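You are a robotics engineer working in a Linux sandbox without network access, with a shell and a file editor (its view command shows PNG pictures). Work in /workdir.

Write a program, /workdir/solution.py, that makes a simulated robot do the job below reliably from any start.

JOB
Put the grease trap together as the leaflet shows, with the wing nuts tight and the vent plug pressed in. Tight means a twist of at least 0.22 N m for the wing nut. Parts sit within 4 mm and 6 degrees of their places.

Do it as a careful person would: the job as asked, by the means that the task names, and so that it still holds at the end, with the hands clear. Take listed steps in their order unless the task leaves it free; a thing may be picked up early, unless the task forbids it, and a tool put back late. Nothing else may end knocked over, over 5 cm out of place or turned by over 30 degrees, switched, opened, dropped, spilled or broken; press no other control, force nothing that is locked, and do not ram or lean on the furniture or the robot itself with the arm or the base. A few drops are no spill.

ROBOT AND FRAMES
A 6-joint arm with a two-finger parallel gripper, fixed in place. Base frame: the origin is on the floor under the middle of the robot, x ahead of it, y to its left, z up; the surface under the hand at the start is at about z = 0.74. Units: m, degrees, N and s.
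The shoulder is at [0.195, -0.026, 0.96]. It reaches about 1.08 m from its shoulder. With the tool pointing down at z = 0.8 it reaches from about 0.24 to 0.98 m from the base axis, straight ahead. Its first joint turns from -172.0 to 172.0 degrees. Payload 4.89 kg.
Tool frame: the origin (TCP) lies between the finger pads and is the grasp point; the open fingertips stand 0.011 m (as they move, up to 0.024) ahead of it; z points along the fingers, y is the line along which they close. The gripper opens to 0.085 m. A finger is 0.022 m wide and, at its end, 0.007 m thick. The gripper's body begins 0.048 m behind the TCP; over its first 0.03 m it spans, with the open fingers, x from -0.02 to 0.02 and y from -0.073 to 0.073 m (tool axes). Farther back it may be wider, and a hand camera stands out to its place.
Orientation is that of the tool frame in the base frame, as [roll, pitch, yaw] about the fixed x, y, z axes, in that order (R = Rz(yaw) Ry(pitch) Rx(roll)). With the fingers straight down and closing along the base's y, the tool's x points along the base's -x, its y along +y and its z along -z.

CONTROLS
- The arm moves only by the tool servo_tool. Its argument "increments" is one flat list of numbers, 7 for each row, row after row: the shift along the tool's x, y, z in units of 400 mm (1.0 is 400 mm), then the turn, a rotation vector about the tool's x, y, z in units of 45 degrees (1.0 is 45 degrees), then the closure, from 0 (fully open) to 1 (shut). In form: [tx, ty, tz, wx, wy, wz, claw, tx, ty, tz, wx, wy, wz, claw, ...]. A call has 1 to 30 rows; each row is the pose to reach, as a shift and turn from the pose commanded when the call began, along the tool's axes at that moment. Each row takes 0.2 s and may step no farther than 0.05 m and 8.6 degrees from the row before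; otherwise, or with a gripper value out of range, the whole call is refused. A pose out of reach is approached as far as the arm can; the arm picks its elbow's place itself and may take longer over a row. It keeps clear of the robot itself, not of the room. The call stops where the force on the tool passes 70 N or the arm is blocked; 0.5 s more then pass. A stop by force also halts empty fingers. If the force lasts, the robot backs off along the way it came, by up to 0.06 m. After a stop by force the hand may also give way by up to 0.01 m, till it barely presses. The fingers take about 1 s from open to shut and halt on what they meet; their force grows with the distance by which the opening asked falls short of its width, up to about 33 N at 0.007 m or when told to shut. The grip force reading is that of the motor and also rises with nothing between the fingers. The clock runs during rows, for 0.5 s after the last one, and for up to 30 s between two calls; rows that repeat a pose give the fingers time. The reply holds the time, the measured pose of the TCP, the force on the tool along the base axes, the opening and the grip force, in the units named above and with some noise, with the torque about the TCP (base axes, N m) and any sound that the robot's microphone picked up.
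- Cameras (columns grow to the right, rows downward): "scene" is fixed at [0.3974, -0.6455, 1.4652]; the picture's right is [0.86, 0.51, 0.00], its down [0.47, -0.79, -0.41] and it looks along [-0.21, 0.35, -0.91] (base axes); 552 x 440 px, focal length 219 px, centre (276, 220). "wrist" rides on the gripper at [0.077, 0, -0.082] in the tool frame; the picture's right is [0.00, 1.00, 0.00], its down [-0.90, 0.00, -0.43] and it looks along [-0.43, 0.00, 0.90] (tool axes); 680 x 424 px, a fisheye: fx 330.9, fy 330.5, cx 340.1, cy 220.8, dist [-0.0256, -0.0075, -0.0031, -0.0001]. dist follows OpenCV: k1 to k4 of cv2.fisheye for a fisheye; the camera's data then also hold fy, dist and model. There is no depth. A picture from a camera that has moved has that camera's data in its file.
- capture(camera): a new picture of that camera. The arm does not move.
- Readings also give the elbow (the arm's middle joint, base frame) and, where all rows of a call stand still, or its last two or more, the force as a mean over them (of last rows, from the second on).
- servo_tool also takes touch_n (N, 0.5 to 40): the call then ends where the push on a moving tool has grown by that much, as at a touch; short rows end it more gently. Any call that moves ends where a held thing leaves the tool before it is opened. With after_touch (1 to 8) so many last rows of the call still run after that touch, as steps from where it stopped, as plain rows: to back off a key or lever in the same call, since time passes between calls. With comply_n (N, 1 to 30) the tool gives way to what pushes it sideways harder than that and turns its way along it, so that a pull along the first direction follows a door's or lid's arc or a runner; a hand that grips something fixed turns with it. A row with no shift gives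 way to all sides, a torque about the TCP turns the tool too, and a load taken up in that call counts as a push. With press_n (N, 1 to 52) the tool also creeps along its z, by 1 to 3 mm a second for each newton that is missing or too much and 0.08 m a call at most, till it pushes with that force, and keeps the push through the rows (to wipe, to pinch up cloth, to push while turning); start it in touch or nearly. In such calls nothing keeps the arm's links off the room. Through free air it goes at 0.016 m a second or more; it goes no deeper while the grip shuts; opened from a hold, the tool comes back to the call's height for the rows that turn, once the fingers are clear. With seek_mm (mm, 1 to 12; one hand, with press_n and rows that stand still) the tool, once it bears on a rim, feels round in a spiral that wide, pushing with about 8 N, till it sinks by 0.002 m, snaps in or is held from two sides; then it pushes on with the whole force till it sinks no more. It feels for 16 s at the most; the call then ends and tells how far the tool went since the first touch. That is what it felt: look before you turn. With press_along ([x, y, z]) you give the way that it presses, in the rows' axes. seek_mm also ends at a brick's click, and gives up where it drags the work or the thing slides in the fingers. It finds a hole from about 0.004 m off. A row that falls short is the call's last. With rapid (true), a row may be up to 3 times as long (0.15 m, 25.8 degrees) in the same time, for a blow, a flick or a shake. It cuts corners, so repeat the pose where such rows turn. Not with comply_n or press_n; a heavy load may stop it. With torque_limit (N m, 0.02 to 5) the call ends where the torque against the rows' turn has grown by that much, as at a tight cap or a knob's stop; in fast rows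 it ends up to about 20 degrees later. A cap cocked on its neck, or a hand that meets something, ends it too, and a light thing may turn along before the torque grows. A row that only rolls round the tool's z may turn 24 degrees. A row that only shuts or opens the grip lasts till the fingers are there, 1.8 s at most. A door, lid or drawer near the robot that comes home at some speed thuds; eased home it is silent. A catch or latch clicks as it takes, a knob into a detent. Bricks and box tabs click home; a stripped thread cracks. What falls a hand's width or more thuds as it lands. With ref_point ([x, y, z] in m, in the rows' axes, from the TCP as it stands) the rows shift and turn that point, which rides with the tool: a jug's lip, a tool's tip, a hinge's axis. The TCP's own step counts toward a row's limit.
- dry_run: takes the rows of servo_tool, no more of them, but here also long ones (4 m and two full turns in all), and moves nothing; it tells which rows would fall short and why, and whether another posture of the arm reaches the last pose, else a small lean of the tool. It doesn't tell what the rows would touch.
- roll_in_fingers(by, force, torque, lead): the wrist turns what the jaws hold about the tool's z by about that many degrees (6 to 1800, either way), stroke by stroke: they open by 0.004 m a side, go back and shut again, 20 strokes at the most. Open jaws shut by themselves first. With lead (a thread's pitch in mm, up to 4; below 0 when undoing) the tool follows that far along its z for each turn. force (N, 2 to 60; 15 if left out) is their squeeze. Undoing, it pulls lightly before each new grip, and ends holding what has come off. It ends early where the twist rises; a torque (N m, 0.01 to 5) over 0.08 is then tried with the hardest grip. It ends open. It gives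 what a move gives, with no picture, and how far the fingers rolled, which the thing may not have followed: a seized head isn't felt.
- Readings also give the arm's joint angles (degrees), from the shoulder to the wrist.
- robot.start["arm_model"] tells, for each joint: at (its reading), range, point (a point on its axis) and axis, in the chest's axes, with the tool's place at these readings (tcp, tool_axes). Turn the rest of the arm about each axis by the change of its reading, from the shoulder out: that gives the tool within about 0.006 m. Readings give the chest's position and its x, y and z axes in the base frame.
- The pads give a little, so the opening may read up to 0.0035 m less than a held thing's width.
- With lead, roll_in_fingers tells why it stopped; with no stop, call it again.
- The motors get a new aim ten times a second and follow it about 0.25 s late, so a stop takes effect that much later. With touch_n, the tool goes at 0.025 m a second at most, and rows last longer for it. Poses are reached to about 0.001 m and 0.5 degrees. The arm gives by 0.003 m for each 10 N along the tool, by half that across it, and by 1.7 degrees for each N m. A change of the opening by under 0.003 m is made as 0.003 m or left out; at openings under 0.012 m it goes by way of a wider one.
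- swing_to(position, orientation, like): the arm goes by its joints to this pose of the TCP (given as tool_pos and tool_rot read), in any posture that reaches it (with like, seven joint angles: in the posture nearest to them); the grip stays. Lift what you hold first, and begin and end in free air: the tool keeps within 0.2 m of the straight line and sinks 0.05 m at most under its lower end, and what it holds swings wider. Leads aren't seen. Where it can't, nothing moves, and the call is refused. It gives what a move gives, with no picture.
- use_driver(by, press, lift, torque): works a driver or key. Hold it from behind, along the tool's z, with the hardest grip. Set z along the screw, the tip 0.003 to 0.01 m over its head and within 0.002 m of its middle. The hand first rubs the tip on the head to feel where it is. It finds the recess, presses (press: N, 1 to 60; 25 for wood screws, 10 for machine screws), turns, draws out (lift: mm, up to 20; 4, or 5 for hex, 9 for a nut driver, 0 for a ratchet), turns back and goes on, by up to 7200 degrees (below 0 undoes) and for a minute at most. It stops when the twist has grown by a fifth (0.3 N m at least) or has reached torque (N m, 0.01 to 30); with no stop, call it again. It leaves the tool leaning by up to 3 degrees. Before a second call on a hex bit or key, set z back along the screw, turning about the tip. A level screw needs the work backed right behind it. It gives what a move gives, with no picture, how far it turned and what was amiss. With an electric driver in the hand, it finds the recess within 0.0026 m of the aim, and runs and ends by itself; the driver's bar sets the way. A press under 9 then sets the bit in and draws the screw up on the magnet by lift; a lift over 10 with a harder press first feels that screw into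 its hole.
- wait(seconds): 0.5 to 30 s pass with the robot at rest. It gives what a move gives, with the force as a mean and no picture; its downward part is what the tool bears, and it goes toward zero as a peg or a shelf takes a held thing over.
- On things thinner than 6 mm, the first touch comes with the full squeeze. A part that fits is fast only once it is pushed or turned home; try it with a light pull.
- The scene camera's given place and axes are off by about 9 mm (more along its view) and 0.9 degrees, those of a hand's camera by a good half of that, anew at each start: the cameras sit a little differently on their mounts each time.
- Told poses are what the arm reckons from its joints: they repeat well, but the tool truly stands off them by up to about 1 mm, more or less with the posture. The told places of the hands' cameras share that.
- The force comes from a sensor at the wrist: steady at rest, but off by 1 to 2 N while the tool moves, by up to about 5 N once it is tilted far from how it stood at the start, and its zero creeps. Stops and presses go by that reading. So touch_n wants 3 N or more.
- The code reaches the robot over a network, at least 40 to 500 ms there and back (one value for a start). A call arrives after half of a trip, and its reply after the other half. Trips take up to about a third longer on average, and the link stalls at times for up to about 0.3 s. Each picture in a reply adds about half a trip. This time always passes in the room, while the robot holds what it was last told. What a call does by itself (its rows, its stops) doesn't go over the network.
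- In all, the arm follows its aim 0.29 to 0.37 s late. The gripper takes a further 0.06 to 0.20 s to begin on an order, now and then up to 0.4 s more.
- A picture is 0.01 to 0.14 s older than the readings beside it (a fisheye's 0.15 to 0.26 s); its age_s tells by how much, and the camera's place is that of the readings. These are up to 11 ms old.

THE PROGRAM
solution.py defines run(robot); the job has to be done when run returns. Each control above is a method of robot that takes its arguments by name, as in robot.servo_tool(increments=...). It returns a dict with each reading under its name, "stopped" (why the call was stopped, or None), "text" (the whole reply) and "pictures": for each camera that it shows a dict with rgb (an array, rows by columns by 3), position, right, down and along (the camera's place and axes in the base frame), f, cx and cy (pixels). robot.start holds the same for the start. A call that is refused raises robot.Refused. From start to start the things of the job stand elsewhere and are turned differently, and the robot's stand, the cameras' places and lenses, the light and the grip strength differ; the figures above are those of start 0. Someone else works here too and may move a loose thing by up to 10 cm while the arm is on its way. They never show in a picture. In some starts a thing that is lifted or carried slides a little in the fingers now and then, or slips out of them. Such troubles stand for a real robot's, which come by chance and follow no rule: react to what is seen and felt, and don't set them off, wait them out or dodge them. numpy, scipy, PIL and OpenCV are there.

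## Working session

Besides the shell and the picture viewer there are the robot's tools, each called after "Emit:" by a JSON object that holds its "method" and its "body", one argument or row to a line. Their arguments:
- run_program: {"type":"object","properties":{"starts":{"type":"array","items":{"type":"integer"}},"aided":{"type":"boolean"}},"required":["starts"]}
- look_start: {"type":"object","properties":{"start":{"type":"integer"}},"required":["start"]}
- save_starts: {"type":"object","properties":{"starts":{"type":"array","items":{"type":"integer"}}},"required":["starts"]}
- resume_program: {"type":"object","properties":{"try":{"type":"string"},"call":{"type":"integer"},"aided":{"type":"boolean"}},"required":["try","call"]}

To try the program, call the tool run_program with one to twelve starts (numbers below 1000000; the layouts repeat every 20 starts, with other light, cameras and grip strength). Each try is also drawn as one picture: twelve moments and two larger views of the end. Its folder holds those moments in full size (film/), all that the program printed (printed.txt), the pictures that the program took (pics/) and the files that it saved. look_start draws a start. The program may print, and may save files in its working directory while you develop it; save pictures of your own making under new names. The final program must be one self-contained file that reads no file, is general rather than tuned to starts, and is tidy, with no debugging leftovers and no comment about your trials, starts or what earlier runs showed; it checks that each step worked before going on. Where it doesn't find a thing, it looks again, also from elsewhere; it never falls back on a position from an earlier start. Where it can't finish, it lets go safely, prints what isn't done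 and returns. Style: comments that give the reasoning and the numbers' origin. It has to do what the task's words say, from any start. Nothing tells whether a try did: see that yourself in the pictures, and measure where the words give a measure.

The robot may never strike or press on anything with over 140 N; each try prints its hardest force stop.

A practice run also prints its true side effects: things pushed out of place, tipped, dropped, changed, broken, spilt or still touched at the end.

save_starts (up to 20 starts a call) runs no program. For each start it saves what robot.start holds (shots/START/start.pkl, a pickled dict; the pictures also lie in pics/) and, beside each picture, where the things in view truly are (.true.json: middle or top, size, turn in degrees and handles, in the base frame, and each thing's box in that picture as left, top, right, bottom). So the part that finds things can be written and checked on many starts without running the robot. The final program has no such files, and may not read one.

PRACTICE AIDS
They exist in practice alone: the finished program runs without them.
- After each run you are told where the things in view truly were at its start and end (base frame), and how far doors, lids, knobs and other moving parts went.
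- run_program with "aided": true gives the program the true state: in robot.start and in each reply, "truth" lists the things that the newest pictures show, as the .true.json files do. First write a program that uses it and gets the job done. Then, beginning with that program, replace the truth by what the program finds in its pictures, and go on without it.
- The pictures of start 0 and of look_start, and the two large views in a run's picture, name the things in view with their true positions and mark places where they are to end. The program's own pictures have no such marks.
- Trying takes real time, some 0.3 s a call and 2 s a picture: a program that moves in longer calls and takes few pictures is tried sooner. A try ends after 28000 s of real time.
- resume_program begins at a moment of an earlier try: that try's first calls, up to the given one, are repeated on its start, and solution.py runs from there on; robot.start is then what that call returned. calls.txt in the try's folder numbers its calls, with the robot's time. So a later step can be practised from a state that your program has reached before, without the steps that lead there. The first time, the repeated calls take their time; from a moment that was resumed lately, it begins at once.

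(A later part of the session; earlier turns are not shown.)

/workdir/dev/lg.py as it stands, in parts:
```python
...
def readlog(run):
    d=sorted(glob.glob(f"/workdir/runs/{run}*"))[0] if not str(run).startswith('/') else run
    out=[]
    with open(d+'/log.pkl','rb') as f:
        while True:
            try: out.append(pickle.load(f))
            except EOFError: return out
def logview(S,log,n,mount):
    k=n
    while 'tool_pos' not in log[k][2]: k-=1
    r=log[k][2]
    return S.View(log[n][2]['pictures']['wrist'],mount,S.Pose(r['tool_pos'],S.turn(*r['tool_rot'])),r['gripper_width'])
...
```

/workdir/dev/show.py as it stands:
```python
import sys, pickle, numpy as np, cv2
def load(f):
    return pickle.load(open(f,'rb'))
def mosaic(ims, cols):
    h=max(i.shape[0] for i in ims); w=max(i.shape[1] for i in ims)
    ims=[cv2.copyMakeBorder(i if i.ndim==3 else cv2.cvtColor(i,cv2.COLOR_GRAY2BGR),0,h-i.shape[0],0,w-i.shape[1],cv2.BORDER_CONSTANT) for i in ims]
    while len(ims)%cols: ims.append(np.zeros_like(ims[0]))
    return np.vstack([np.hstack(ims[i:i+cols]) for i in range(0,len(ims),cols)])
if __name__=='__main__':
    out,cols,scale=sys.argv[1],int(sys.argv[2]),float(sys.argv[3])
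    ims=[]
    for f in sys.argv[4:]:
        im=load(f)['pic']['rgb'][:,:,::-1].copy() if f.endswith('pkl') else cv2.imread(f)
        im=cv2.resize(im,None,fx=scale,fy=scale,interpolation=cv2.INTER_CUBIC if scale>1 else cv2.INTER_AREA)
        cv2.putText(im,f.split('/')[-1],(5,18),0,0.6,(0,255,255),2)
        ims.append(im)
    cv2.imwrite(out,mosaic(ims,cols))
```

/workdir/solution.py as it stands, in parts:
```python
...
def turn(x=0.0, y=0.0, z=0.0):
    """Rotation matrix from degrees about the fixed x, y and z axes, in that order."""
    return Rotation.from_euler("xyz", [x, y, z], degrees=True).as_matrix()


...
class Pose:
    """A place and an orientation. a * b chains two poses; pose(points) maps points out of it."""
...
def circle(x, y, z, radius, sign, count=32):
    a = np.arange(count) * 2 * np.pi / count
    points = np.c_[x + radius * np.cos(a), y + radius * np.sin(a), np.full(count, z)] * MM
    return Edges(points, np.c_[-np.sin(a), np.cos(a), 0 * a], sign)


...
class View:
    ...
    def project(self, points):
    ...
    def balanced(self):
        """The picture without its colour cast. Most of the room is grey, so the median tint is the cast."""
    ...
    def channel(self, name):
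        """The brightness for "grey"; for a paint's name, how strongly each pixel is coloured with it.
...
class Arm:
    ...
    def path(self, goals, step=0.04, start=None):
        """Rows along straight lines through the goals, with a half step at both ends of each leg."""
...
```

```bash
cd /workdir; sed -n 29,88p runs/026_start121/calls.log | cut -c1-260; cat dev/lg.py; cat dev/t43.py dev/t44.py
```

```text
# plan yellow baffle cost 1.9 tilt 0 j6 33
15 t55.4 r9  p[0.1164, -0.7659, 0.966] [-179.8, 0.0, 142.3] F[0.16, -0.92, 0.41] M0.01 w0.0852 g0.0 j-58.1 
16 capture wrist real142 
# matches yellow baffle [('[133.7 -779.3 838.4 | 0.30 0.00 52.23]', (0.9), 138)]
# plan yellow baffle cost 1.9 tilt 0 j6 33
17 t61.7 r19  p[0.1339, -0.7796, 0.8777] [-179.5, 0.0, 52.3] F[-0.14, -0.72, 0.61] M0.02 w0.0204 g0.0 j33.4 
18 capture wrist real149 
# near [133.7 -779.3 838.4 | 0.30 0.00 52.23] [134.0 -779.5 837.6 | -0.44 -0.00 -127.73] 0 0 1.0 138
19 t63.4 r3  p[0.1339, -0.7796, 0.8778] [-179.5, 0.0, 52.3] F[-0.24, -0.57, 0.83] M0.01 w0.0204 g0.1 j33.4 
20 t66.9 r14 {'touch_n': 5} p[0.1336, -0.7798, 0.841] [-179.5, 0.0, 52.3] F[0.5, -0.9, 0.7] M0.01 w0.0204 g0.1 j33.4 
21 t68.5 r2  p[0.1337, -0.7799, 0.8411] [-179.6, 0.0, 52.3] F[0.92, -1.01, 0.71] M0.01 w0.0027 g20.3 j33.3 
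22 capture wrist real157 
# gripped [-0.0 0.0 -0.4 | 0.00 0.15 0.00] 0.0
23 t70.9 r7  p[0.1339, -0.7798, 0.8607] [-179.5, 0.0, 52.3] F[0.26, -0.43, 0.11] M-0.01 w0.0027 g20.3 j33.4 
24 t75.3 r18  p[0.3881, -0.6242, 1.0031] [180.0, 0.1, 43.6] F[0.11, -0.66, 0.09] M0.01 w0.0027 g20.2 j63.2 
25 capture wrist real167 
# slide [0.0 0.0 -18.3 | 0.00 0.45 0.00]
# follow False [0.1 -0.1 0.0 | 0.00 0.00 0.05] 0.99 185 ('[0.1 -0.1 0.0 | 0.00 0.00 0.05]', (0.99), 185)
26 t77.6 r6  p[0.389, -0.6242, 1.0221] [180.0, 0.1, 43.6] F[-0.03, -0.49, 0.07] M0.01 w0.0027 g20.2 j63.3 
# TROUBLE the yellow baffle has slid in the fingers
27 t78.6 r1  p[0.389, -0.6242, 1.0221] [180.0, 0.1, 43.6] F[-0.03, -0.49, 0.07] M0.0 w0.0027 g20.6 j63.3 
# plan yellow baffle cost 1.9 tilt 0 j6 33
28 t83.4 r20  p[0.1568, -0.7988, 0.9106] [179.9, 0.6, 52.3] F[0.09, -0.95, -0.17] M0.0 w0.0027 g20.2 j35.1 
29 t88.3 r23 {'touch_n': 5} p[0.1567, -0.799, 0.8593] [179.9, 0.6, 52.3] F[-0.3, -0.9, 0.6] M0.0 w0.0027 g20.0 j35.1 stopped in row 21: TOUCH
30 t90.7 r8 {'press_n': 15, 'press_along': ''} p[0.1571, -0.7996, 0.859] [179.7, 0.7, 52.3] F[-0.04, -0.15, 12.98] M0.01 w0.0027 g19.8 j35.1 
# stood [-0.5 0.6 1.8 | -0.30 -0.19 -0.03] [157.1 -799.6 859.0 | 179.70 0.70 52.30]
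31 t93.4 r2  p[0.1571, -0.7995, 0.859] [179.7, 0.6, 52.3] F[-0.22, -0.5, 0.63] M0.0 w0.01 g0.0 j35.1 
32 t95.4 r6  p[0.1577, -0.7976, 0.8342] [180.0, 0.3, 52.3] F[0.29, -0.66, 0.39] M0.0 w0.01 g0.0 j35.1 
33 t96.7 r2  p[0.1577, -0.7977, 0.8342] [179.9, 0.3, 52.3] F[0.44, -0.69, 0.43] M0.01 w0.0027 g19.7 j35.1 
34 capture wrist real195 
# gripped [0.0 0.0 0.9 | 0.00 0.08 0.00] 0.0
35 t99.2 r7  p[0.1577, -0.7979, 0.854] [180.0, 0.3, 52.3] F[-0.23, -0.63, -0.02] M-0.01 w0.0027 g20.1 j35.1 
36 t101.1 r18  p[0.1653, -0.7926, 0.9953] [-179.9, 0.1, 51.9] F[0.0, -0.6, 0.3] M-0.01 w0.0 g20.0 j36.1 stopped in row 6: the held thing left the tool; the commanded pose is now the measured one
# TROUBLE the arm was stopped: stopped in row 6: the held thing left the tool; the commanded pose is now the measured one
37 t102.7 r2  p[0.1652, -0.7925, 0.9954] [-179.9, 0.1, 51.8] F[0.02, -0.49, 0.18] M0.0 w0.0201 g0.1 j36.2 
38 t103.6 r1  p[0.1652, -0.7924, 0.9999] [-179.9, 0.1, 51.8] F[-0.3, -0.5, -0.4] M-0.02 w0.0201 g0.1 j36.2 
39 t108.0 r14  p[0.1668, -0.7926, 1.0882] [179.9, -5.1, 117.8] F[0.33, -0.85, 0.33] M0.0 w0.0848 g0.0 j-29.0 
40 capture wrist real208 
41 t113.8 r24  p[0.1665, -0.7782, 1.0141] [-179.8, -3.1, -12.1] F[-0.11, -0.63, -0.02] M0.01 w0.0848 g0.0 j99.1 
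42 capture wrist real216 
43 t117.8 r15  p[0.1414, -0.7313, 1.0147] [179.9, -2.8, 67.6] F[0.16, -0.85, 0.3] M0.0 w0.0848 g0.0 j18.0 
44 capture wrist real221 
45 t122.0 r16  p[0.0898, -0.7474, 1.0142] [179.9, -3.1, 147.9] F[0.42, -0.93, 0.11] M-0.02 w0.0848 g0.0 j-65.0 
46 capture wrist real225 
47 t126.0 r15  p[0.0973, -0.801, 1.0145] [179.9, -2.8, -132.5] F[-0.1, -0.58, 0.39] M-0.01 w0.0848 g0.1 j-143.9 
48 capture wrist real230 
# dropped [145.2 -731.7 788.1 | 82.57 4.44 139.53] rms 2.9 filled 0.52 0.64
# retrieve 23 cost 31.2 [165.5 -747.9 804.0 | -141.67 -11.39 127.25] skew 42 upright at -20
49 t133.4 r19  p[0.188, -0.7354, 1.0] [-141.6, -11.2, 127.5] F[-0.54, -0.55, -0.32] M-0.04 w0.026 g0.1 j-33.8 
50 t140.2 r30 {'touch_n': 5} p[0.1883, -0.7356, 0.9122] [-141.6, -11.2, 127.5] F[-1.0, -0.3, 0.1] M-0.01 w0.026 g0.0 j-33.7 
51 t146.9 r30 {'touch_n': 5} p[0.1884, -0.7352, 0.8237] [-141.6, -11.2, 127.5] F[-0.7, 0.0, 0.1] M0.0 w0.026 g0.0 j-33.7 
52 t148.1 r2 {'touch_n': 5} p[0.1882, -0.7356, 0.8194] [-141.6, -11.2, 127.5] F[-0.9, -0.3, -0.2] M-0.01 w0.026 g0.1 j-33.7 
53 t151.1 r11 {'touch_n': 5} p[0.1652, -0.7483, 0.8036] [-141.7, -11.2, 127.5] F[-0.9, 0.0, 0.1] M0.02 w0.026 g0.1 j-36.2 
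54 t152.8 r2  p[0.1653, -0.7483, 0.8035] [-141.6, -11.2, 127.5] F[-1.04, 0.02, -0.07] M0.02 w0.0 g19.9 j-36.2 
55 t157.4 r19 {'touch_n': 20} p[0.1654, -0.7478, 0.8942] [-141.6, -11.2, 127.5] F[-1.1, -0.6, -0.8] M-0.03 w0.0 g19.7 j-36.2 
56 t158.9 r2  p[0.1654, -0.7478, 0.8942] [-141.6, -11.2, 127.5] F[-0.85, -0.54, -0.81] M-0.05 w0.026 g0.1 j-36.2 
57 t161.5 r9  p[0.1886, -0.7357, 0.8944] [-141.6, -11.2, 127.5] F[-1.09, -0.22, -0.35] M0.02 w0.026 g0.1 j-33.7 
# TROUBLE the fingers didn't get hold of the yellow baffle
58 t164.7 r12  p[0.1887, -0.7354, 0.9998] [-141.7, -11.2, 127.5] F[-1.0, -0.2, -0.5] M-0.03 w0.026 g0.1 j-33.7 
59 t168.8 r11  p[0.1467, -0.734, 1.0886] [-179.8, -4.9, 117.8] F[0.18, -0.67, 0.0] M0.0 w0.0852 g0.0 j-30.5 
import pickle,glob,sys
sys.path.insert(0,'/workdir'); sys.path.insert(0,'/workdir/dev')
def readlog(run):
    d=sorted(glob.glob(f"/workdir/runs/{run}*"))[0] if not str(run).startswith('/') else run
    out=[]
    with open(d+'/log.pkl','rb') as f:
        while True:
            try: out.append(pickle.load(f))
            except EOFError: return out
def logview(S,log,n,mount):
    k=n
    while 'tool_pos' not in log[k][2]: k-=1
    r=log[k][2]
    return S.View(log[n][2]['pictures']['wrist'],mount,S.Pose(r['tool_pos'],S.turn(*r['tool_rot'])),r['gripper_width'])
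if __name__=='__main__':
    import cv2
    from show import mosaic
    log=readlog(sys.argv[1]); cols=int(sys.argv[2]); sc=float(sys.argv[3]); ims=[]
    for n in map(int,sys.argv[4:]):
        im=list(log[n][2]['pictures'].values())[-1]['rgb'][:,:,::-1].copy(); im=cv2.resize(im,None,fx=sc,fy=sc,interpolation=cv2.INTER_CUBIC if sc>1 else cv2.INTER_AREA)
        cv2.putText(im,str(n),(5,20),0,0.7,(0,255,255),2); ims.append(im)
    cv2.imwrite('/workdir/v/a.png',mosaic(ims,cols))
import sys,pickle,time,numpy as np,cv2
sys.path.insert(0,'/workdir'); sys.path.insert(0,'/workdir/dev')
import solution as S
from solution import *
from multiprocessing import Pool
cases=pickle.load(open('fell.pkl','rb'))
def mk(c,p,r): return View(p,c['mount'],Pose(r['tool_pos'],turn(*r['tool_rot'])),r['gripper_width'])
def one(i):
    said=[]; S._say=lambda *a: said.append(' '.join(map(str,a[2:]))); S._truth=lambda *a:0
    c=cases[i]; part={'y':YELLOW,'g':GREEN,'b':BLUE}[c['t']['name'][0]]
    views=[mk(c,*v) for v in c['views']]; t=time.time()
    pose=dropped_baffle(views,part,np.r_[np.array(c['t']['centre'][:2])+[0.015,-0.01],0.82])
    if pose is None: return f"{i} None {said}",None
    z=pose(part.corners)[:,2]
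    return f"{i} {part.paint} err {((pose([0,0,-0.0475])-c['t']['centre'])*1e3).round()} z {(np.array([z.min(),z.max()])-c['t']['foot_top_z']).round(3)*1e3} tilt {pose.tilt:.0f} vs {c['t']['tilt']} {said} {time.time()-t:.1f}s",pose
if __name__=='__main__':
    I=[i for i,c in enumerate(cases) if c['views'] and c['t']['name'][0]!='s']
    with Pool(2) as p: res=p.map(one,I)
    for r,_ in res: print(r)
    pickle.dump({i:(r[1].p,r[1].R) for i,r in zip(I,res) if r[1]},open('fellposes.pkl','wb'))
from t43 import *
from show import mosaic
ims=[]
for i in map(int,sys.argv[1:]):
    c=cases[i]; part={'y':YELLOW,'g':GREEN,'b':BLUE}[c['t']['name'][0]]
    for v in [mk(c,*v) for v in c['views']]:
        m=(v.channel(part.paint)-0.3*v.balanced().max(2)-4>0).astype(np.uint8)
        im=np.clip((v.picture['rgb'][:,:,::-1]/255.)**0.7*255,0,255).astype(np.uint8).copy()
        cs,_=cv2.findContours(m,cv2.RETR_LIST,cv2.CHAIN_APPROX_NONE); cv2.drawContours(im,cs,-1,(255,0,255),1)
        im=im[120:320,240:440].copy(); cv2.putText(im,str(i),(5,15),0,0.6,(0,255,255),2); ims.append(im)
cv2.imwrite('/workdir/v/a.png',mosaic(ims,8))
```

```bash
cd /workdir/dev; python3 - <<'E'
import sys; sys.path.insert(0,'/workdir')
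import numpy as np, cv2
from lg import *
import solution as S
from show import mosaic
log=readlog('026_start121')
mount=np.array([(0.00377), (0.00592), (-0.00927), (-0.00306), (0.00281), (-0.00456)])
ims=[]
for n in 42,44,46,48:
    v=logview(S,log,n,mount)
    m=(v.channel('yellow')-0.3*v.balanced().max(2)-4>0).astype(np.uint8)
    im=v.picture['rgb'][:,:,::-1].copy()
    im=cv2.resize(im,None,fx=3,fy=3,interpolation=cv2.INTER_CUBIC); m=cv2.resize(m,None,fx=3,fy=3,interpolation=cv2.INTER_NEAREST)
    cs,_=cv2.findContours(m,cv2.RETR_LIST,cv2.CHAIN_APPROX_NONE); cv2.drawContours(im,cs,-1,(255,0,255),1)
    P=S.Pose(np.array([145.2,-731.7,788.1])/1e3,S.turn(82.57,4.44,139.53))
    for u in v.project(P(S.YELLOW.corners)): cv2.circle(im,tuple(int(a) for a in u*3+1),3,(0,0,255),-1)
    ims.append(im[330:990,690:1350])
cv2.imwrite('/workdir/v/a.png',mosaic(ims,2))
E
```

```text
(no output)
```

View /workdir/v/a.png

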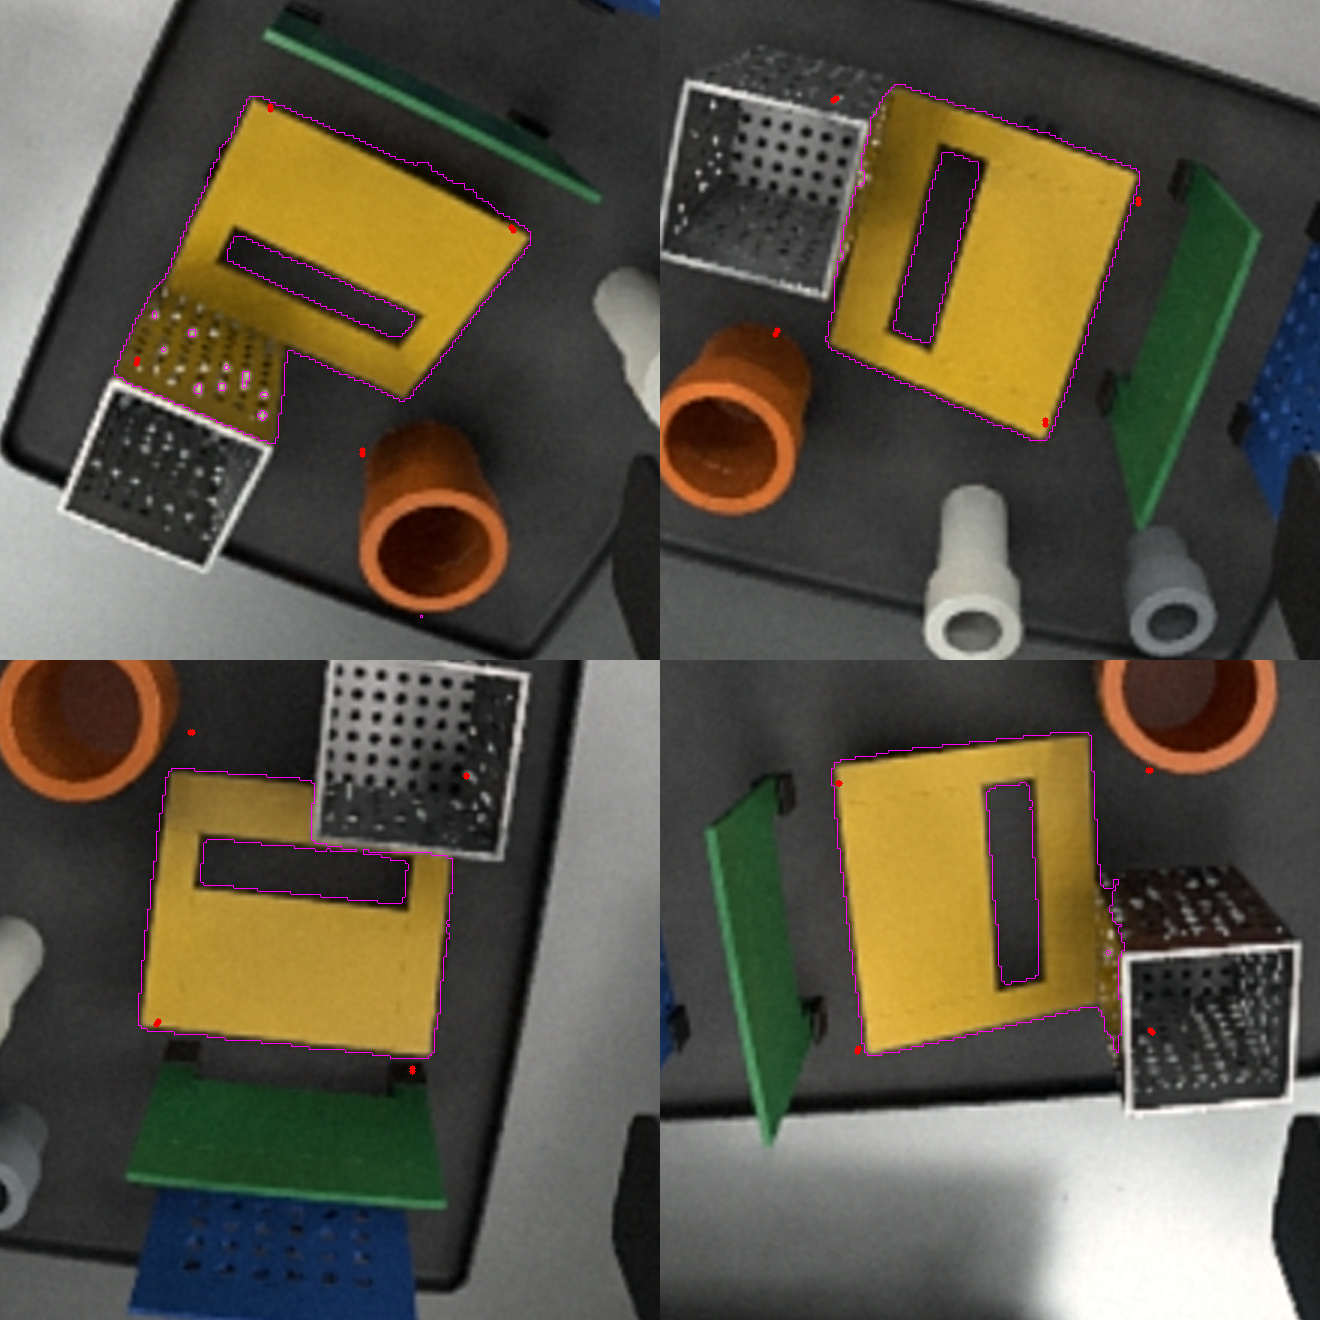

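```bash
cd /workdir; grep -n 'plan vent plug' runs/026_start120/calls.log | head -1; awk '/plan vent plug/{f=1} f' runs/026_start120/calls.log | cut -c1-330
```

```text
580:# plan vent plug cost 1.2 tilt 0 j6 5
# plan vent plug cost 1.2 tilt 0 j6 5
410 t1134.2 r21  p[0.6629, -0.5366, 0.9589] [-179.9, 0.1, 29.6] F[-0.82, 0.18, -0.51] M0.01 w0.0851 g0.0 j99.2 
411 capture wrist real1980 
# matches vent plug [('[617.3 -561.8 768.1 | 0.00 0.00 0.00]', (1.0), 96), ('[605.6 -568.2 759.8 | 56.23 -0.18 -58.82]', (0.56), 105), ('[614.3 -563.2 758.7 | 62.55 0.30 120.21]', (0.49), 88), ('[621.1 -566.5 755.1 | 84.29 0.05 65.47]', (0.52), 102), ('[608.5 -559.8 753.2 | 96.53 0.48 -121.38]', (0.52), 104), ('[612.1 -564.2 742
# plan vent plug cost 1.2 tilt 0 j6 5
# plan vent plug cost 1.2 tilt 0 j6 5
412 t1141.9 r21  p[0.6172, -0.5626, 0.8074] [-179.8, -0.3, 119.9] F[-0.12, 0.55, -0.05] M0.02 w0.0445 g0.1 j5.2 
413 capture wrist real1987 
# near [617.3 -561.8 768.1 | 0.00 0.00 0.00] [617.8 -561.7 769.6 | 0.00 0.00 -60.00] 0 0 0.86 96
414 t1143.6 r3  p[0.6173, -0.5626, 0.8075] [-179.8, -0.3, 119.9] F[-0.13, 0.77, 0.13] M0.02 w0.0445 g0.1 j5.2 
415 t1146.2 r9 {'touch_n': 5} p[0.6181, -0.5621, 0.7848] [-179.8, -0.3, 119.9] F[-0.1, 0.6, 0.3] M0.02 w0.0445 g0.1 j5.3 
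416 t1147.9 r2  p[0.6181, -0.5621, 0.7848] [-179.8, -0.3, 119.9] F[-0.24, 0.47, 0.23] M0.01 w0.024 g22.8 j5.3 
417 capture wrist real1993 
#   in hand 0.6 45
# gripped [0.0 -0.2 0.0 | -0.00 0.00 -0.00] 0.6
418 t1150.3 r7  p[0.6179, -0.5617, 0.8045] [-179.8, -0.3, 119.9] F[-0.26, 0.66, -0.92] M-0.02 w0.024 g22.5 j5.2 
419 t1155.1 r20  p[0.2917, -0.6884, 0.9444] [-179.9, -0.3, 42.9] F[-0.07, 0.88, -0.55] M0.0 w0.024 g22.9 j55.0 
420 capture wrist real2000 
#   in hand 0.49 45
# slide [0.0 -0.2 -0.3 | 0.00 0.00 0.00]
# follow False [-2.9 0.4 0.0 | 0.00 0.00 0.50] 0.54 82 ('[7.9 0.5 0.0 | 0.00 0.00 -179.48]', (0.6), 67)
421 t1157.5 r6  p[0.2948, -0.6875, 0.9442] [-179.9, -0.3, 43.4] F[-0.09, 0.93, -0.46] M-0.01 w0.024 g22.7 j54.8 
422 t1159.4 r3 {'touch_n': 5} p[0.2947, -0.6872, 0.9159] [-179.9, -0.3, 43.4] F[-0.2, 1.0, -0.2] M0.02 w0.024 g23.2 j54.8 
423 t1160.8 r3  p[0.2947, -0.6872, 0.9159] [-179.9, -0.3, 43.4] F[-0.13, 0.82, -0.14] M0.02 w0.024 g23.4 j54.8 
424 t1162.1 r3  p[0.2947, -0.6872, 0.9159] [-179.9, -0.3, 43.4] F[-0.15, 0.79, -0.17] M0.01 w0.024 g22.7 j54.8 
425 t1163.5 r3  p[0.2955, -0.6877, 0.9148] [-179.9, -0.3, 43.4] F[-0.33, 0.83, -0.2] M0.01 w0.024 g22.9 j54.8 
426 t1165.7 r10 {'touch_n': 5} p[0.2953, -0.6882, 0.9025] [-180.0, -0.3, 43.4] F[-0.4, -0.2, -0.3] M0.0 w0.024 g23.1 j54.8 stopped in row 8: TOUCH
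# down 0 [0.2 0.4 8.1 | -0.00 -0.02 0.00]
427 t1173.9 r8 {'press_n': 28, 'press_along': '', 'seek_mm': 5} p[0.2946, -0.6872, 0.8982] [177.6, 0.0, 43.4] F[-0.32, -0.28, 7.55] M0.01 w0.0237 g22.8 j54.4 the tool went since the first touch: [-0.0008, 0.0012, -0.0019] | stopped in row 8: it sank and bears again, or is held from two sides; the commanded pose is now the measur
# sought [0.1 -0.2 3.8 | 2.40 -0.32 -0.01]
# TROUBLE the vent plug didn't go into its place
428 t1177.0 r12  p[0.2945, -0.6872, 1.0001] [177.6, 0.0, 43.4] F[-0.2, 0.8, -1.2] M-0.01 w0.0237 g22.9 j54.4 
429 t1179.2 r7  p[0.2954, -0.6877, 0.9444] [180.0, -0.2, 43.4] F[-0.46, 0.7, -0.14] M0.02 w0.0237 g23.0 j54.8 
430 capture wrist real2045 
#   in hand 0.4 45
# slide [0.0 -0.3 0.3 | -0.00 0.00 0.00]
# follow False [-0.3 -0.4 0.0 | 0.00 0.00 0.05] 0.61 75 ('[10.1 0.8 0.0 | 0.00 0.00 179.58]', (0.77), 64)
431 t1183.4 r15  p[0.3759, -0.6663, 1.1079] [-180.0, -15.1, 115.3] F[-0.41, 0.47, -1.03] M0.0 w0.0237 g22.4 j-9.2 
432 capture wrist real2050 
# follow True [2.9 -0.3 0.0 | 0.00 0.00 -0.06] 0.64 171 ('[2.9 -0.3 0.0 | 0.00 0.00 179.94]', (0.64), 171)
433 t1187.5 r15  p[0.2959, -0.6878, 0.9442] [-180.0, -0.6, 43.4] F[-0.14, 0.09, -0.28] M0.01 w0.0237 g23.1 j54.7 
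434 t1189.5 r3 {'touch_n': 5} p[0.2953, -0.6881, 0.9152] [-180.0, -0.6, 43.4] F[-0.3, 0.5, -0.2] M0.02 w0.0237 g23.0 j54.7 
435 t1190.8 r3  p[0.2953, -0.6881, 0.9152] [-180.0, -0.6, 43.4] F[-0.18, 0.47, -0.27] M0.02 w0.0237 g22.7 j54.7 
436 t1192.2 r3  p[0.2954, -0.6881, 0.9152] [-179.8, -0.2, 43.4] F[-0.16, 0.42, -0.41] M0.02 w0.0237 g23.5 j54.8 
437 t1194.4 r10 {'touch_n': 5} p[0.2959, -0.6884, 0.8998] [-179.8, -0.2, 43.4] F[0.0, -0.1, -3.3] M0.01 w0.0237 g22.9 j54.9 stopped in row 8: TOUCH
# down 0 [-0.0 0.5 5.7 | -0.20 -0.12 0.01]
438 t1202.5 r8 {'press_n': 28, 'press_along': '', 'seek_mm': 5} p[0.2939, -0.6883, 0.8973] [178.2, -1.2, 43.2] F[0.18, 0.96, 8.02] M0.0 w0.0237 g22.5 j54.3 the tool went since the first touch: [-0.0018, 0.0002, -0.0022] | stopped in row 8: it sank and bears again, or is held from two sides; the commanded pose is now the measured
# sought [1.1 -0.4 3.2 | 1.80 0.88 -0.21]
# TROUBLE the vent plug didn't go into its place
439 t1205.7 r12  p[0.2943, -0.6878, 0.9999] [178.1, -1.2, 43.2] F[-0.5, 0.7, -0.9] M-0.02 w0.0237 g22.9 j54.3 
440 t1207.8 r7  p[0.2955, -0.6881, 0.9442] [-180.0, -0.4, 43.2] F[-0.43, 0.55, -0.45] M0.01 w0.0237 g22.9 j55.0 
441 capture wrist real2110 
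#   in hand 0.4 45
# slide [-0.0 -0.1 0.1 | 0.00 0.00 0.00]
# follow False [-0.1 -0.3 0.0 | 0.00 0.00 0.07] 0.56 72 ('[10.2 0.8 0.0 | 0.00 0.00 179.57]', (0.83), 64)
442 t1212.1 r15  p[0.3762, -0.6657, 1.1074] [179.8, -14.9, 115.5] F[-0.36, 0.32, -1.21] M-0.01 w0.0237 g22.3 j-9.4 
443 capture wrist real2117 
# follow True [3.3 -0.5 0.0 | 0.00 0.00 -0.04] 0.67 172 ('[3.3 -0.5 0.0 | 0.00 0.00 179.96]', (0.67), 172)
444 t1216.2 r15  p[0.2928, -0.6898, 0.9437] [-180.0, -0.6, 43.4] F[-0.25, 0.44, -0.25] M0.02 w0.0237 g22.7 j54.5 
445 capture wrist real2124 
#   in hand 0.42 45
# slide [0.0 -0.2 0.2 | -0.00 0.00 0.00]
# follow False [1.1 0.0 0.0 | 0.00 0.00 0.08] 0.56 71 ('[7.0 0.0 0.0 | 0.00 0.00 -179.90]', (0.6), 65)
446 t1218.4 r5  p[0.292, -0.691, 0.944] [-180.0, -0.6, 43.5] F[-0.36, 0.38, -0.24] M0.02 w0.0237 g23.0 j54.4 
447 t1220.4 r3 {'touch_n': 5} p[0.2923, -0.6912, 0.9153] [-180.0, -0.6, 43.5] F[-0.5, 0.4, -0.2] M0.0 w0.0237 g23.1 j54.4 
448 t1221.7 r3  p[0.2923, -0.6913, 0.9154] [-180.0, -0.6, 43.5] F[-0.55, 0.48, -0.14] M0.01 w0.0237 g22.5 j54.4 
449 t1223.1 r3  p[0.2923, -0.6913, 0.9154] [-180.0, -0.6, 43.5] F[-0.54, 0.49, -0.1] M0.0 w0.0237 g22.8 j54.4 
450 t1225.2 r10 {'touch_n': 5} p[0.2927, -0.6914, 0.9032] [-179.7, -0.1, 43.5] F[0.1, 0.2, 0.7] M0.01 w0.0237 g22.6 j54.6 stopped in row 7: TOUCH
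# down 0 [-0.0 0.6 9.4 | -0.30 -0.22 0.07]
451 t1234.1 r8 {'press_n': 28, 'press_along': '', 'seek_mm': 5} p[0.2942, -0.6898, 0.8909] [-179.5, -0.7, 42.1] F[-0.05, 2.71, 8.8] M0.01 w0.0237 g23.2 j55.9 the tool went since the first touch: [0.0016, 0.0016, -0.0126] | heard: snap | stopped in row 8: it sank and bears again, or is held from two sides; the commanded pose is n
# sought [-2.4 0.4 -2.9 | -0.50 0.38 -1.33]
452 t1235.7 r2  p[0.2944, -0.6903, 0.892] [-179.5, -0.7, 42.1] F[-0.66, 1.06, -0.52] M0.01 w0.0448 g0.0 j55.9 
453 t1238.5 r6  p[0.2922, -0.6893, 0.9187] [179.9, 0.1, 43.5] F[-0.38, 0.6, -0.81] M0.0 w0.0144 g0.1 j54.5 
454 t1241.4 r12 {'touch_n': 5} p[0.2922, -0.6894, 0.9029] [179.9, 0.1, 43.5] F[-0.6, 0.3, 0.5] M0.01 w0.0147 g0.0 j54.5 stopped in row 12: TOUCH
# feel vent plug -0.4
455 t1244.5 r8  p[0.2922, -0.6895, 1.0196] [179.9, 0.2, 43.5] F[-0.24, 0.32, -1.07] M-0.02 w0.0851 g0.0 j54.5 
456 capture wrist real2193 
# END []
```

```bash
cd /workdir; for d in runs/016_* runs/019_* runs/021_* runs/026_*; do echo -n "$d "; awk '/plan vent plug/{f=1} f && /^# (follow|down|sought|feel)/' $d/calls.log | head -4 | cut -c3-75 | sed 's/0.00 0.00//; s/(.*//' | tr '\n' ' '; echo; done | cut -c6-230
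```

```text
016_start41 follow False [-0.5 0.4 0.0 |  -0.33] 0.75 84  down 0 [-0.3 -0.4 8.6 | 0.10 -0.21 0.05] sought [-3.3 0.8 -1.5 | 0.10 0.29 0.05] feel vent plug -0.3 
016_start44 follow False [0.3 0.6 0.0 |  -0.20] 0.7 69  down 0 [-0.6 0.1 4.3 | 0.20 0.21 0.04] sought [-2.6 0.3 2.4 | -1.00 -1.79 0.14] feel vent plug -0.4 
016_start45 follow False [-0.2 1.0 0.0 |  -0.19] 0.64 86  down 0 [-0.9 0.1 9.0 | -0.10 0.33 0.06] sought [-0.8 0.1 -0.3 | 0.10 -0.17 0.06] feel vent plug 0.3 
016_start46 follow False [-0.4 1.1 0.0 |  -0.11] 0.62 81  down 0 [0.6 -0.1 4.4 | 0.00 0.08 -0.15] sought [0.5 -0.5 -1.9 | -0.00 -0.12 -0.15] feel vent plug -0.6 
016_start48 follow False [-2.4 0.8 0.0 |  -0.04] 0.73 75  follow True [1.1 0.4 0.0 |  0.28] 0.61 148  down 0 [0.2 0.5 4.4 | 0.20 -0.07 0.12] sought [0.3 1.0 -1.9 | -1.80 -1.47 0.32] 
016_start49 follow False [-1.0 0.1 0.0 |  0.00] 0.59 82  down 0 [-0.6 0.8 7.9 | 0.10 0.24 -0.13] sought [-0.7 0.8 -1.2 | 0.10 -0.16 -0.13] feel vent plug -0.3 
016_start51 
016_start53 
016_start54 follow False [-0.4 0.9 0.0 |  -0.32] 0.8 64  down 0 [0.0 -0.0 3.6 | 0.20 0.10 -0.19] sought [0.8 0.4 -13.6 | -0.10 0.20 0.11] feel vent plug -0.7 
016_start56 follow False [-0.1 0.5 0.0 |  -0.00] 0.85 59  down 0 [0.3 -0.6 4.4 | 0.10 0.01 0.12] sought [0.2 -0.8 -1.5 | 0.80 -0.29 0.12] feel vent plug 0.1 
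016_start58 follow False [-0.8 0.0 0.0 |  -0.02] 0.7 93  down 0 [0.2 0.2 9.0 | 0.20 0.07 -0.20] sought [-2.4 1.6 -0.9 | 0.30 -0.03 -0.10] feel vent plug 0.1 
016_start59 follow False [0.8 -0.3 0.0 |  0.16] 0.63 84  down 0 [0.6 -0.1 4.7 | -0.20 -0.04 -0.15] sought [1.4 -0.0 -2.1 | -0.10 0.16 -0.15] feel vent plug -0.2 
019_start80 follow False [-0.7 1.6 0.0 |  -0.33] 0.78 73  down 0 [0.4 -0.2 6.2 | 0.00 0.23 0.24] sought [0.7 -0.1 -2.1 | 0.30 0.03 -0.26] feel vent plug 0.1 
019_start81 
019_start82 follow False [0.7 0.1 0.0 |  -0.19] 0.64 77  down 0 [-0.3 -0.4 7.5 | 0.20 -0.20 -0.01] sought [-0.8 -0.4 -13.7 | 0.00 -0.00 -0.01] feel vent plug -0.1 
019_start83 follow False [-0.2 0.3 0.0 |  -0.32] 0.74 88  down 0 [-0.6 0.2 4.9 | 0.10 -0.22 -0.01] sought [-0.5 0.1 -12.7 | 0.30 0.48 -0.01] feel vent plug 0.2 
019_start84 follow False [0.0 0.5 0.0 |  -0.23] 0.76 54  down 0 [1.0 -0.2 5.5 | 0.10 0.11 -0.13] sought [-0.3 -0.2 2.0 | 0.60 -2.29 0.07] feel vent plug -0.4 
019_start85 follow False [0.0 0.4 0.0 |  0.02] 0.66 86  down 0 [-0.2 0.6 8.5 | -0.00 0.23 0.09] sought [-0.4 0.6 -0.6 | -0.10 -0.57 0.09] feel vent plug -0.0 
019_start86 
019_start87 follow False [0.0 1.1 0.0 |  -0.17] 0.79 72  down 0 [0.5 0.3 4.7 | 0.00 -0.23 -0.25] sought [0.4 -0.2 -1.5 | 1.50 -1.03 0.05] feel vent plug -0.3 
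019_start90 
019_start92 follow False [-0.5 0.7 0.0 |  -0.15] 0.59 80  down 0 [0.2 -0.3 8.6 | 0.30 0.13 0.25] sought [-0.2 -0.1 -0.7 | -0.10 -0.57 0.15] feel vent plug 0.3 
019_start95 follow False [0.0 -0.3 0.0 |  0.07] 0.71 62  down 0 [-0.0 -0.2 7.8 | -0.20 0.16 -0.30] sought [1.1 1.7 -1.8 | -5.10 5.46 -0.50] feel vent plug -0.0 
019_start97 follow False [-0.6 0.4 0.0 |  0.16] 0.65 86  follow True [-1.0 0.6 0.0 |  -0.07] 0.55 139  down 0 [1.1 0.8 6.6 | 0.30 0.14 0.00] sought [1.0 1.1 -2.9 | 0.10 -0.36 0.07] 
021_start101 follow False [-0.5 0.3 0.0 |  -0.10] 0.68 84  down 0 [-0.3 -0.0 4.8 | -0.20 -0.10 -0.13] sought [-0.8 -0.3 -1.3 | 1.10 -1.70 -0.03] feel vent plug -0.3 
021_start102 follow False [-0.5 -0.1 0.0 |  0.19] 0.41 63  follow True [0.5 -0.0 0.0 |  0.46] 0.68 131  down 0 [0.3 0.7 7.0 | -0.10 0.06 0.08] sought [0.3 0.7 -2.0 | -0.00 -0.04 0.08] 
021_start103 follow False [-0.7 -0.5 0.0 |  -0.39] 0.66 85  down 0 [-0.8 -0.4 7.9 | 0.10 0.18 -0.10] sought [-1.4 -0.4 -1.4 | -0.00 -0.42 -0.20] feel vent plug -0.0 
021_start104 follow False [-0.3 0.9 0.0 |  -0.56] 0.74 76  down 0 [-0.1 0.3 7.9 | -0.20 -0.02 -0.12] sought [-2.9 1.1 -2.1 | -0.10 0.38 -0.12] feel vent plug -0.2 
021_start107 follow False [0.0 0.3 0.0 |  -0.25] 0.82 60  down 0 [0.4 0.0 8.2 | -0.20 -0.36 0.22] sought [2.2 0.2 -1.3 | -0.30 -0.06 -0.08] feel vent plug -0.2 
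021_start108 follow False [-0.5 1.0 0.0 |  -0.14] 0.75 68  down 0 [0.1 -0.1 9.2 | -0.30 0.17 0.04] sought [-2.3 -1.1 -0.9 | -0.00 -0.03 0.14] feel vent plug -0.1 
021_start109 follow False [-0.2 -0.8 0.0 |  0.01] 0.69 90  down 0 [-0.3 0.6 7.3 | 0.20 0.14 -0.17] sought [-0.6 0.6 -13.7 | -0.10 -0.26 -0.07] feel vent plug -0.8 
021_start110 follow False [-0.3 -0.3 0.0 |  -0.13] 0.72 65  down 0 [0.3 0.5 7.3 | -0.10 0.12 -0.12] sought [0.6 1.5 -2.4 | 0.10 -0.38 -0.12] feel vent plug -0.2 
021_start111 follow False [-2.3 -0.5 0.0 |  -0.07] 0.78 68  down 0 [1.1 0.0 8.5 | 0.10 -0.30 0.06] sought [1.9 1.4 -1.2 | -5.00 4.90 -0.54] feel vent plug 0.3 
021_start113 
021_start114 follow False [-0.4 0.9 0.0 |  -0.22] 0.78 65  down 0 [0.4 -0.2 8.8 | -0.20 -0.05 -0.14] sought [-3.3 -1.3 -1.5 | -0.30 0.35 -0.14] feel vent plug 0.1 
021_start119 follow False [0.9 0.5 0.0 |  0.07] 0.69 84  down 0 [0.2 0.1 7.9 | -0.10 0.18 0.07] sought [1.9 0.2 -1.7 | -0.10 -0.12 0.07] feel vent plug -0.4 
026_start120 follow False [-2.9 0.4 0.0 |  0.50] 0.54 82  down 0 [0.2 0.4 8.1 | -0.00 -0.02 0.00] sought [0.1 -0.2 3.8 | 2.40 -0.32 -0.01] follow False [-0.3 -0.4 0.0 |  0.05] 0.61 75  
026_start121 
026_start122 follow False [-2.3 -0.9 0.0 |  0.20] 0.66 70  down 0 [-0.3 -0.2 7.8 | -0.00 -0.12 -0.23] sought [2.3 0.3 -2.4 | 0.10 -0.32 -0.23] feel vent plug 0.1 
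026_start125 follow False [0.2 0.2 0.0 |  0.19] 0.6 84  down 0 [-0.6 -0.5 7.7 | -0.10 0.18 -0.25] sought [-0.7 -0.3 -0.3 | 0.00 -0.22 -0.25] feel vent plug -0.4 
026_start126 follow False [0.8 -0.0 0.0 |  0.13] 0.65 60  down 0 [-0.3 0.3 6.0 | 0.00 -0.13 0.09] sought [-1.2 0.0 -2.2 | 1.40 -0.33 -0.01] feel vent plug 0.2 
026_start132 follow False [0.0 0.3 0.0 |  0.06] 0.6 84  down 0 [0.2 -0.3 4.6 | -0.10 -0.02 -0.28] sought [0.2 0.2 -13.0 | -0.30 0.78 0.12] feel vent plug -0.4 
026_start133 follow False [-0.0 0.7 0.0 |  -0.32] 0.66 91  down 0 [0.9 0.1 3.3 | -0.20 -0.27 -0.11] sought [1.2 -0.1 -3.7 | 0.00 -0.97 -0.08] feel vent plug -0.7 
026_start135 follow False [-1.3 1.0 0.0 |  -0.34] 0.6 80  down 0 [-0.2 1.2 8.0 | 0.20 0.11 0.18] sought [-0.0 1.1 -1.4 | -0.10 -0.39 0.08] feel vent plug -0.4 
026_start136 follow False [-3.6 -0.1 0.0 |  -0.05] 0.89 81  follow False [-0.1 -0.0 0.0 |  0.02] 0.91 68  down 0 [0.0 -0.4 8.5 | 0.10 0.40 -0.21] sought [3.7 0.2 -1.5 | 0.10 -0.20 -0.31] 
026_start137 follow False [0.3 -0.1 0.0 |  0.24] 0.65 84  down 0 [0.7 0.5 4.1 | -0.30 -0.19 -0.13] sought [0.5 1.1 -1.5 | -1.87 -0.50 0.49] feel vent plug -0.0 
026_start138 follow False [0.9 -0.1 0.0 |  -0.11] 0.54 84  down 0 [-0.1 -0.2 12.6 | 0.10 0.19 0.06] sought [2.3 -0.8 2.6 | -0.20 -0.21 0.06] feel vent plug -0.6 
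026_start139 follow False [-0.1 0.3 0.0 |  -0.01] 0.62 86  down 0 [1.4 0.5 7.9 | 0.10 -0.15 -0.01] sought [1.2 0.7 -1.7 | -0.10 0.35 -0.01] feel vent plug -0.2 
```

```bash
cd /workdir/dev; python3 lg.py 026_start120 2 1.2 420 432; grep -n '^# \(follow\|lid\)' ../runs/026_start120/calls.log | cut -c1-150
```

```text
68:# follow False [0.2 0.1 0.0 | 0.00 0.00 -0.03] 0.98 191 ('[0.2 0.1 0.0 | 0.00 0.00 179.97]', (0.98), 191)
97:# follow False [-0.4 -0.0 0.0 | 0.00 0.00 -0.06] 0.98 192 ('[-0.4 -0.0 0.0 | 0.00 0.00 179.94]', (0.98), 192)
128:# follow False [0.4 -0.0 0.0 | 0.00 0.00 0.07] 0.99 191 ('[0.4 -0.0 0.0 | 0.00 0.00 -179.93]', (0.99), 191)
161:# follow False [-0.0 -0.2 0.0 | 0.00 0.00 -0.02] 1.0 96 ('[-0.0 -0.2 0.0 | 0.00 0.00 179.98]', (1.0), 96)
191:# follow False [-0.0 -0.2 0.0 | 0.00 0.00 -0.06] 1.0 88 ('[-69.9 -0.1 0.0 | 0.00 0.00 179.93]', (0.98), 83)
221:# follow False [0.2 0.1 0.0 | 0.00 0.00 0.04] 1.0 98 ('[0.1 0.2 0.0 | 0.00 0.00 -179.96]', (1.0), 98)
253:# follow False [0.0 0.6 0.0 | 0.00 0.00 0.21] 1.0 49 ('[-73.4 87.2 0.0 | 0.00 0.00 -179.10]', (0.54), 97)
288:# follow False [-0.2 -0.2 0.0 | 0.00 0.00 -0.22] 0.99 105 ('[-0.2 -0.2 0.0 | 0.00 0.00 179.76]', (0.99), 105)
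302:# lid [0.7 0.2 3.5 | 0.00 0.00 0.14] 0.88 168
350:# follow False [0.1 -0.6 0.0 | 0.00 0.00 -0.03] 0.65 85 ('[2.2 -66.3 0.0 | 0.00 0.00 -176.00]', (0.1), 137)
415:# follow False [-0.0 -0.0 0.0 | 0.00 0.00 -0.16] 0.86 85 ('[-64.5 31.5 0.0 | 0.00 0.00 -178.78]', (0.53), 60)
478:# follow False [0.0 0.4 0.0 | 0.00 0.00 -0.07] 0.7 61 ('[119.9 -50.4 0.0 | 0.00 0.00 -93.82]', (0.28), 138)
540:# follow False [0.0 -1.0 0.0 | 0.00 0.00 -0.21] 0.64 83 ('[-0.6 62.3 0.0 | 0.00 0.00 -179.24]', (0.49), 89)
600:# follow False [-2.9 0.4 0.0 | 0.00 0.00 0.50] 0.54 82 ('[7.9 0.5 0.0 | 0.00 0.00 -179.48]', (0.6), 67)
616:# follow False [-0.3 -0.4 0.0 | 0.00 0.00 0.05] 0.61 75 ('[10.1 0.8 0.0 | 0.00 0.00 179.58]', (0.77), 64)
619:# follow True [2.9 -0.3 0.0 | 0.00 0.00 -0.06] 0.64 171 ('[2.9 -0.3 0.0 | 0.00 0.00 179.94]', (0.64), 171)
634:# follow False [-0.1 -0.3 0.0 | 0.00 0.00 0.07] 0.56 72 ('[10.2 0.8 0.0 | 0.00 0.00 179.57]', (0.83), 64)
637:# follow True [3.3 -0.5 0.0 | 0.00 0.00 -0.04] 0.67 172 ('[3.3 -0.5 0.0 | 0.00 0.00 179.96]', (0.67), 172)
642:# follow False [1.1 0.0 0.0 | 0.00 0.00 0.08] 0.56 71 ('[7.0 0.0 0.0 | 0.00 0.00 -179.90]', (0.6), 65)
```

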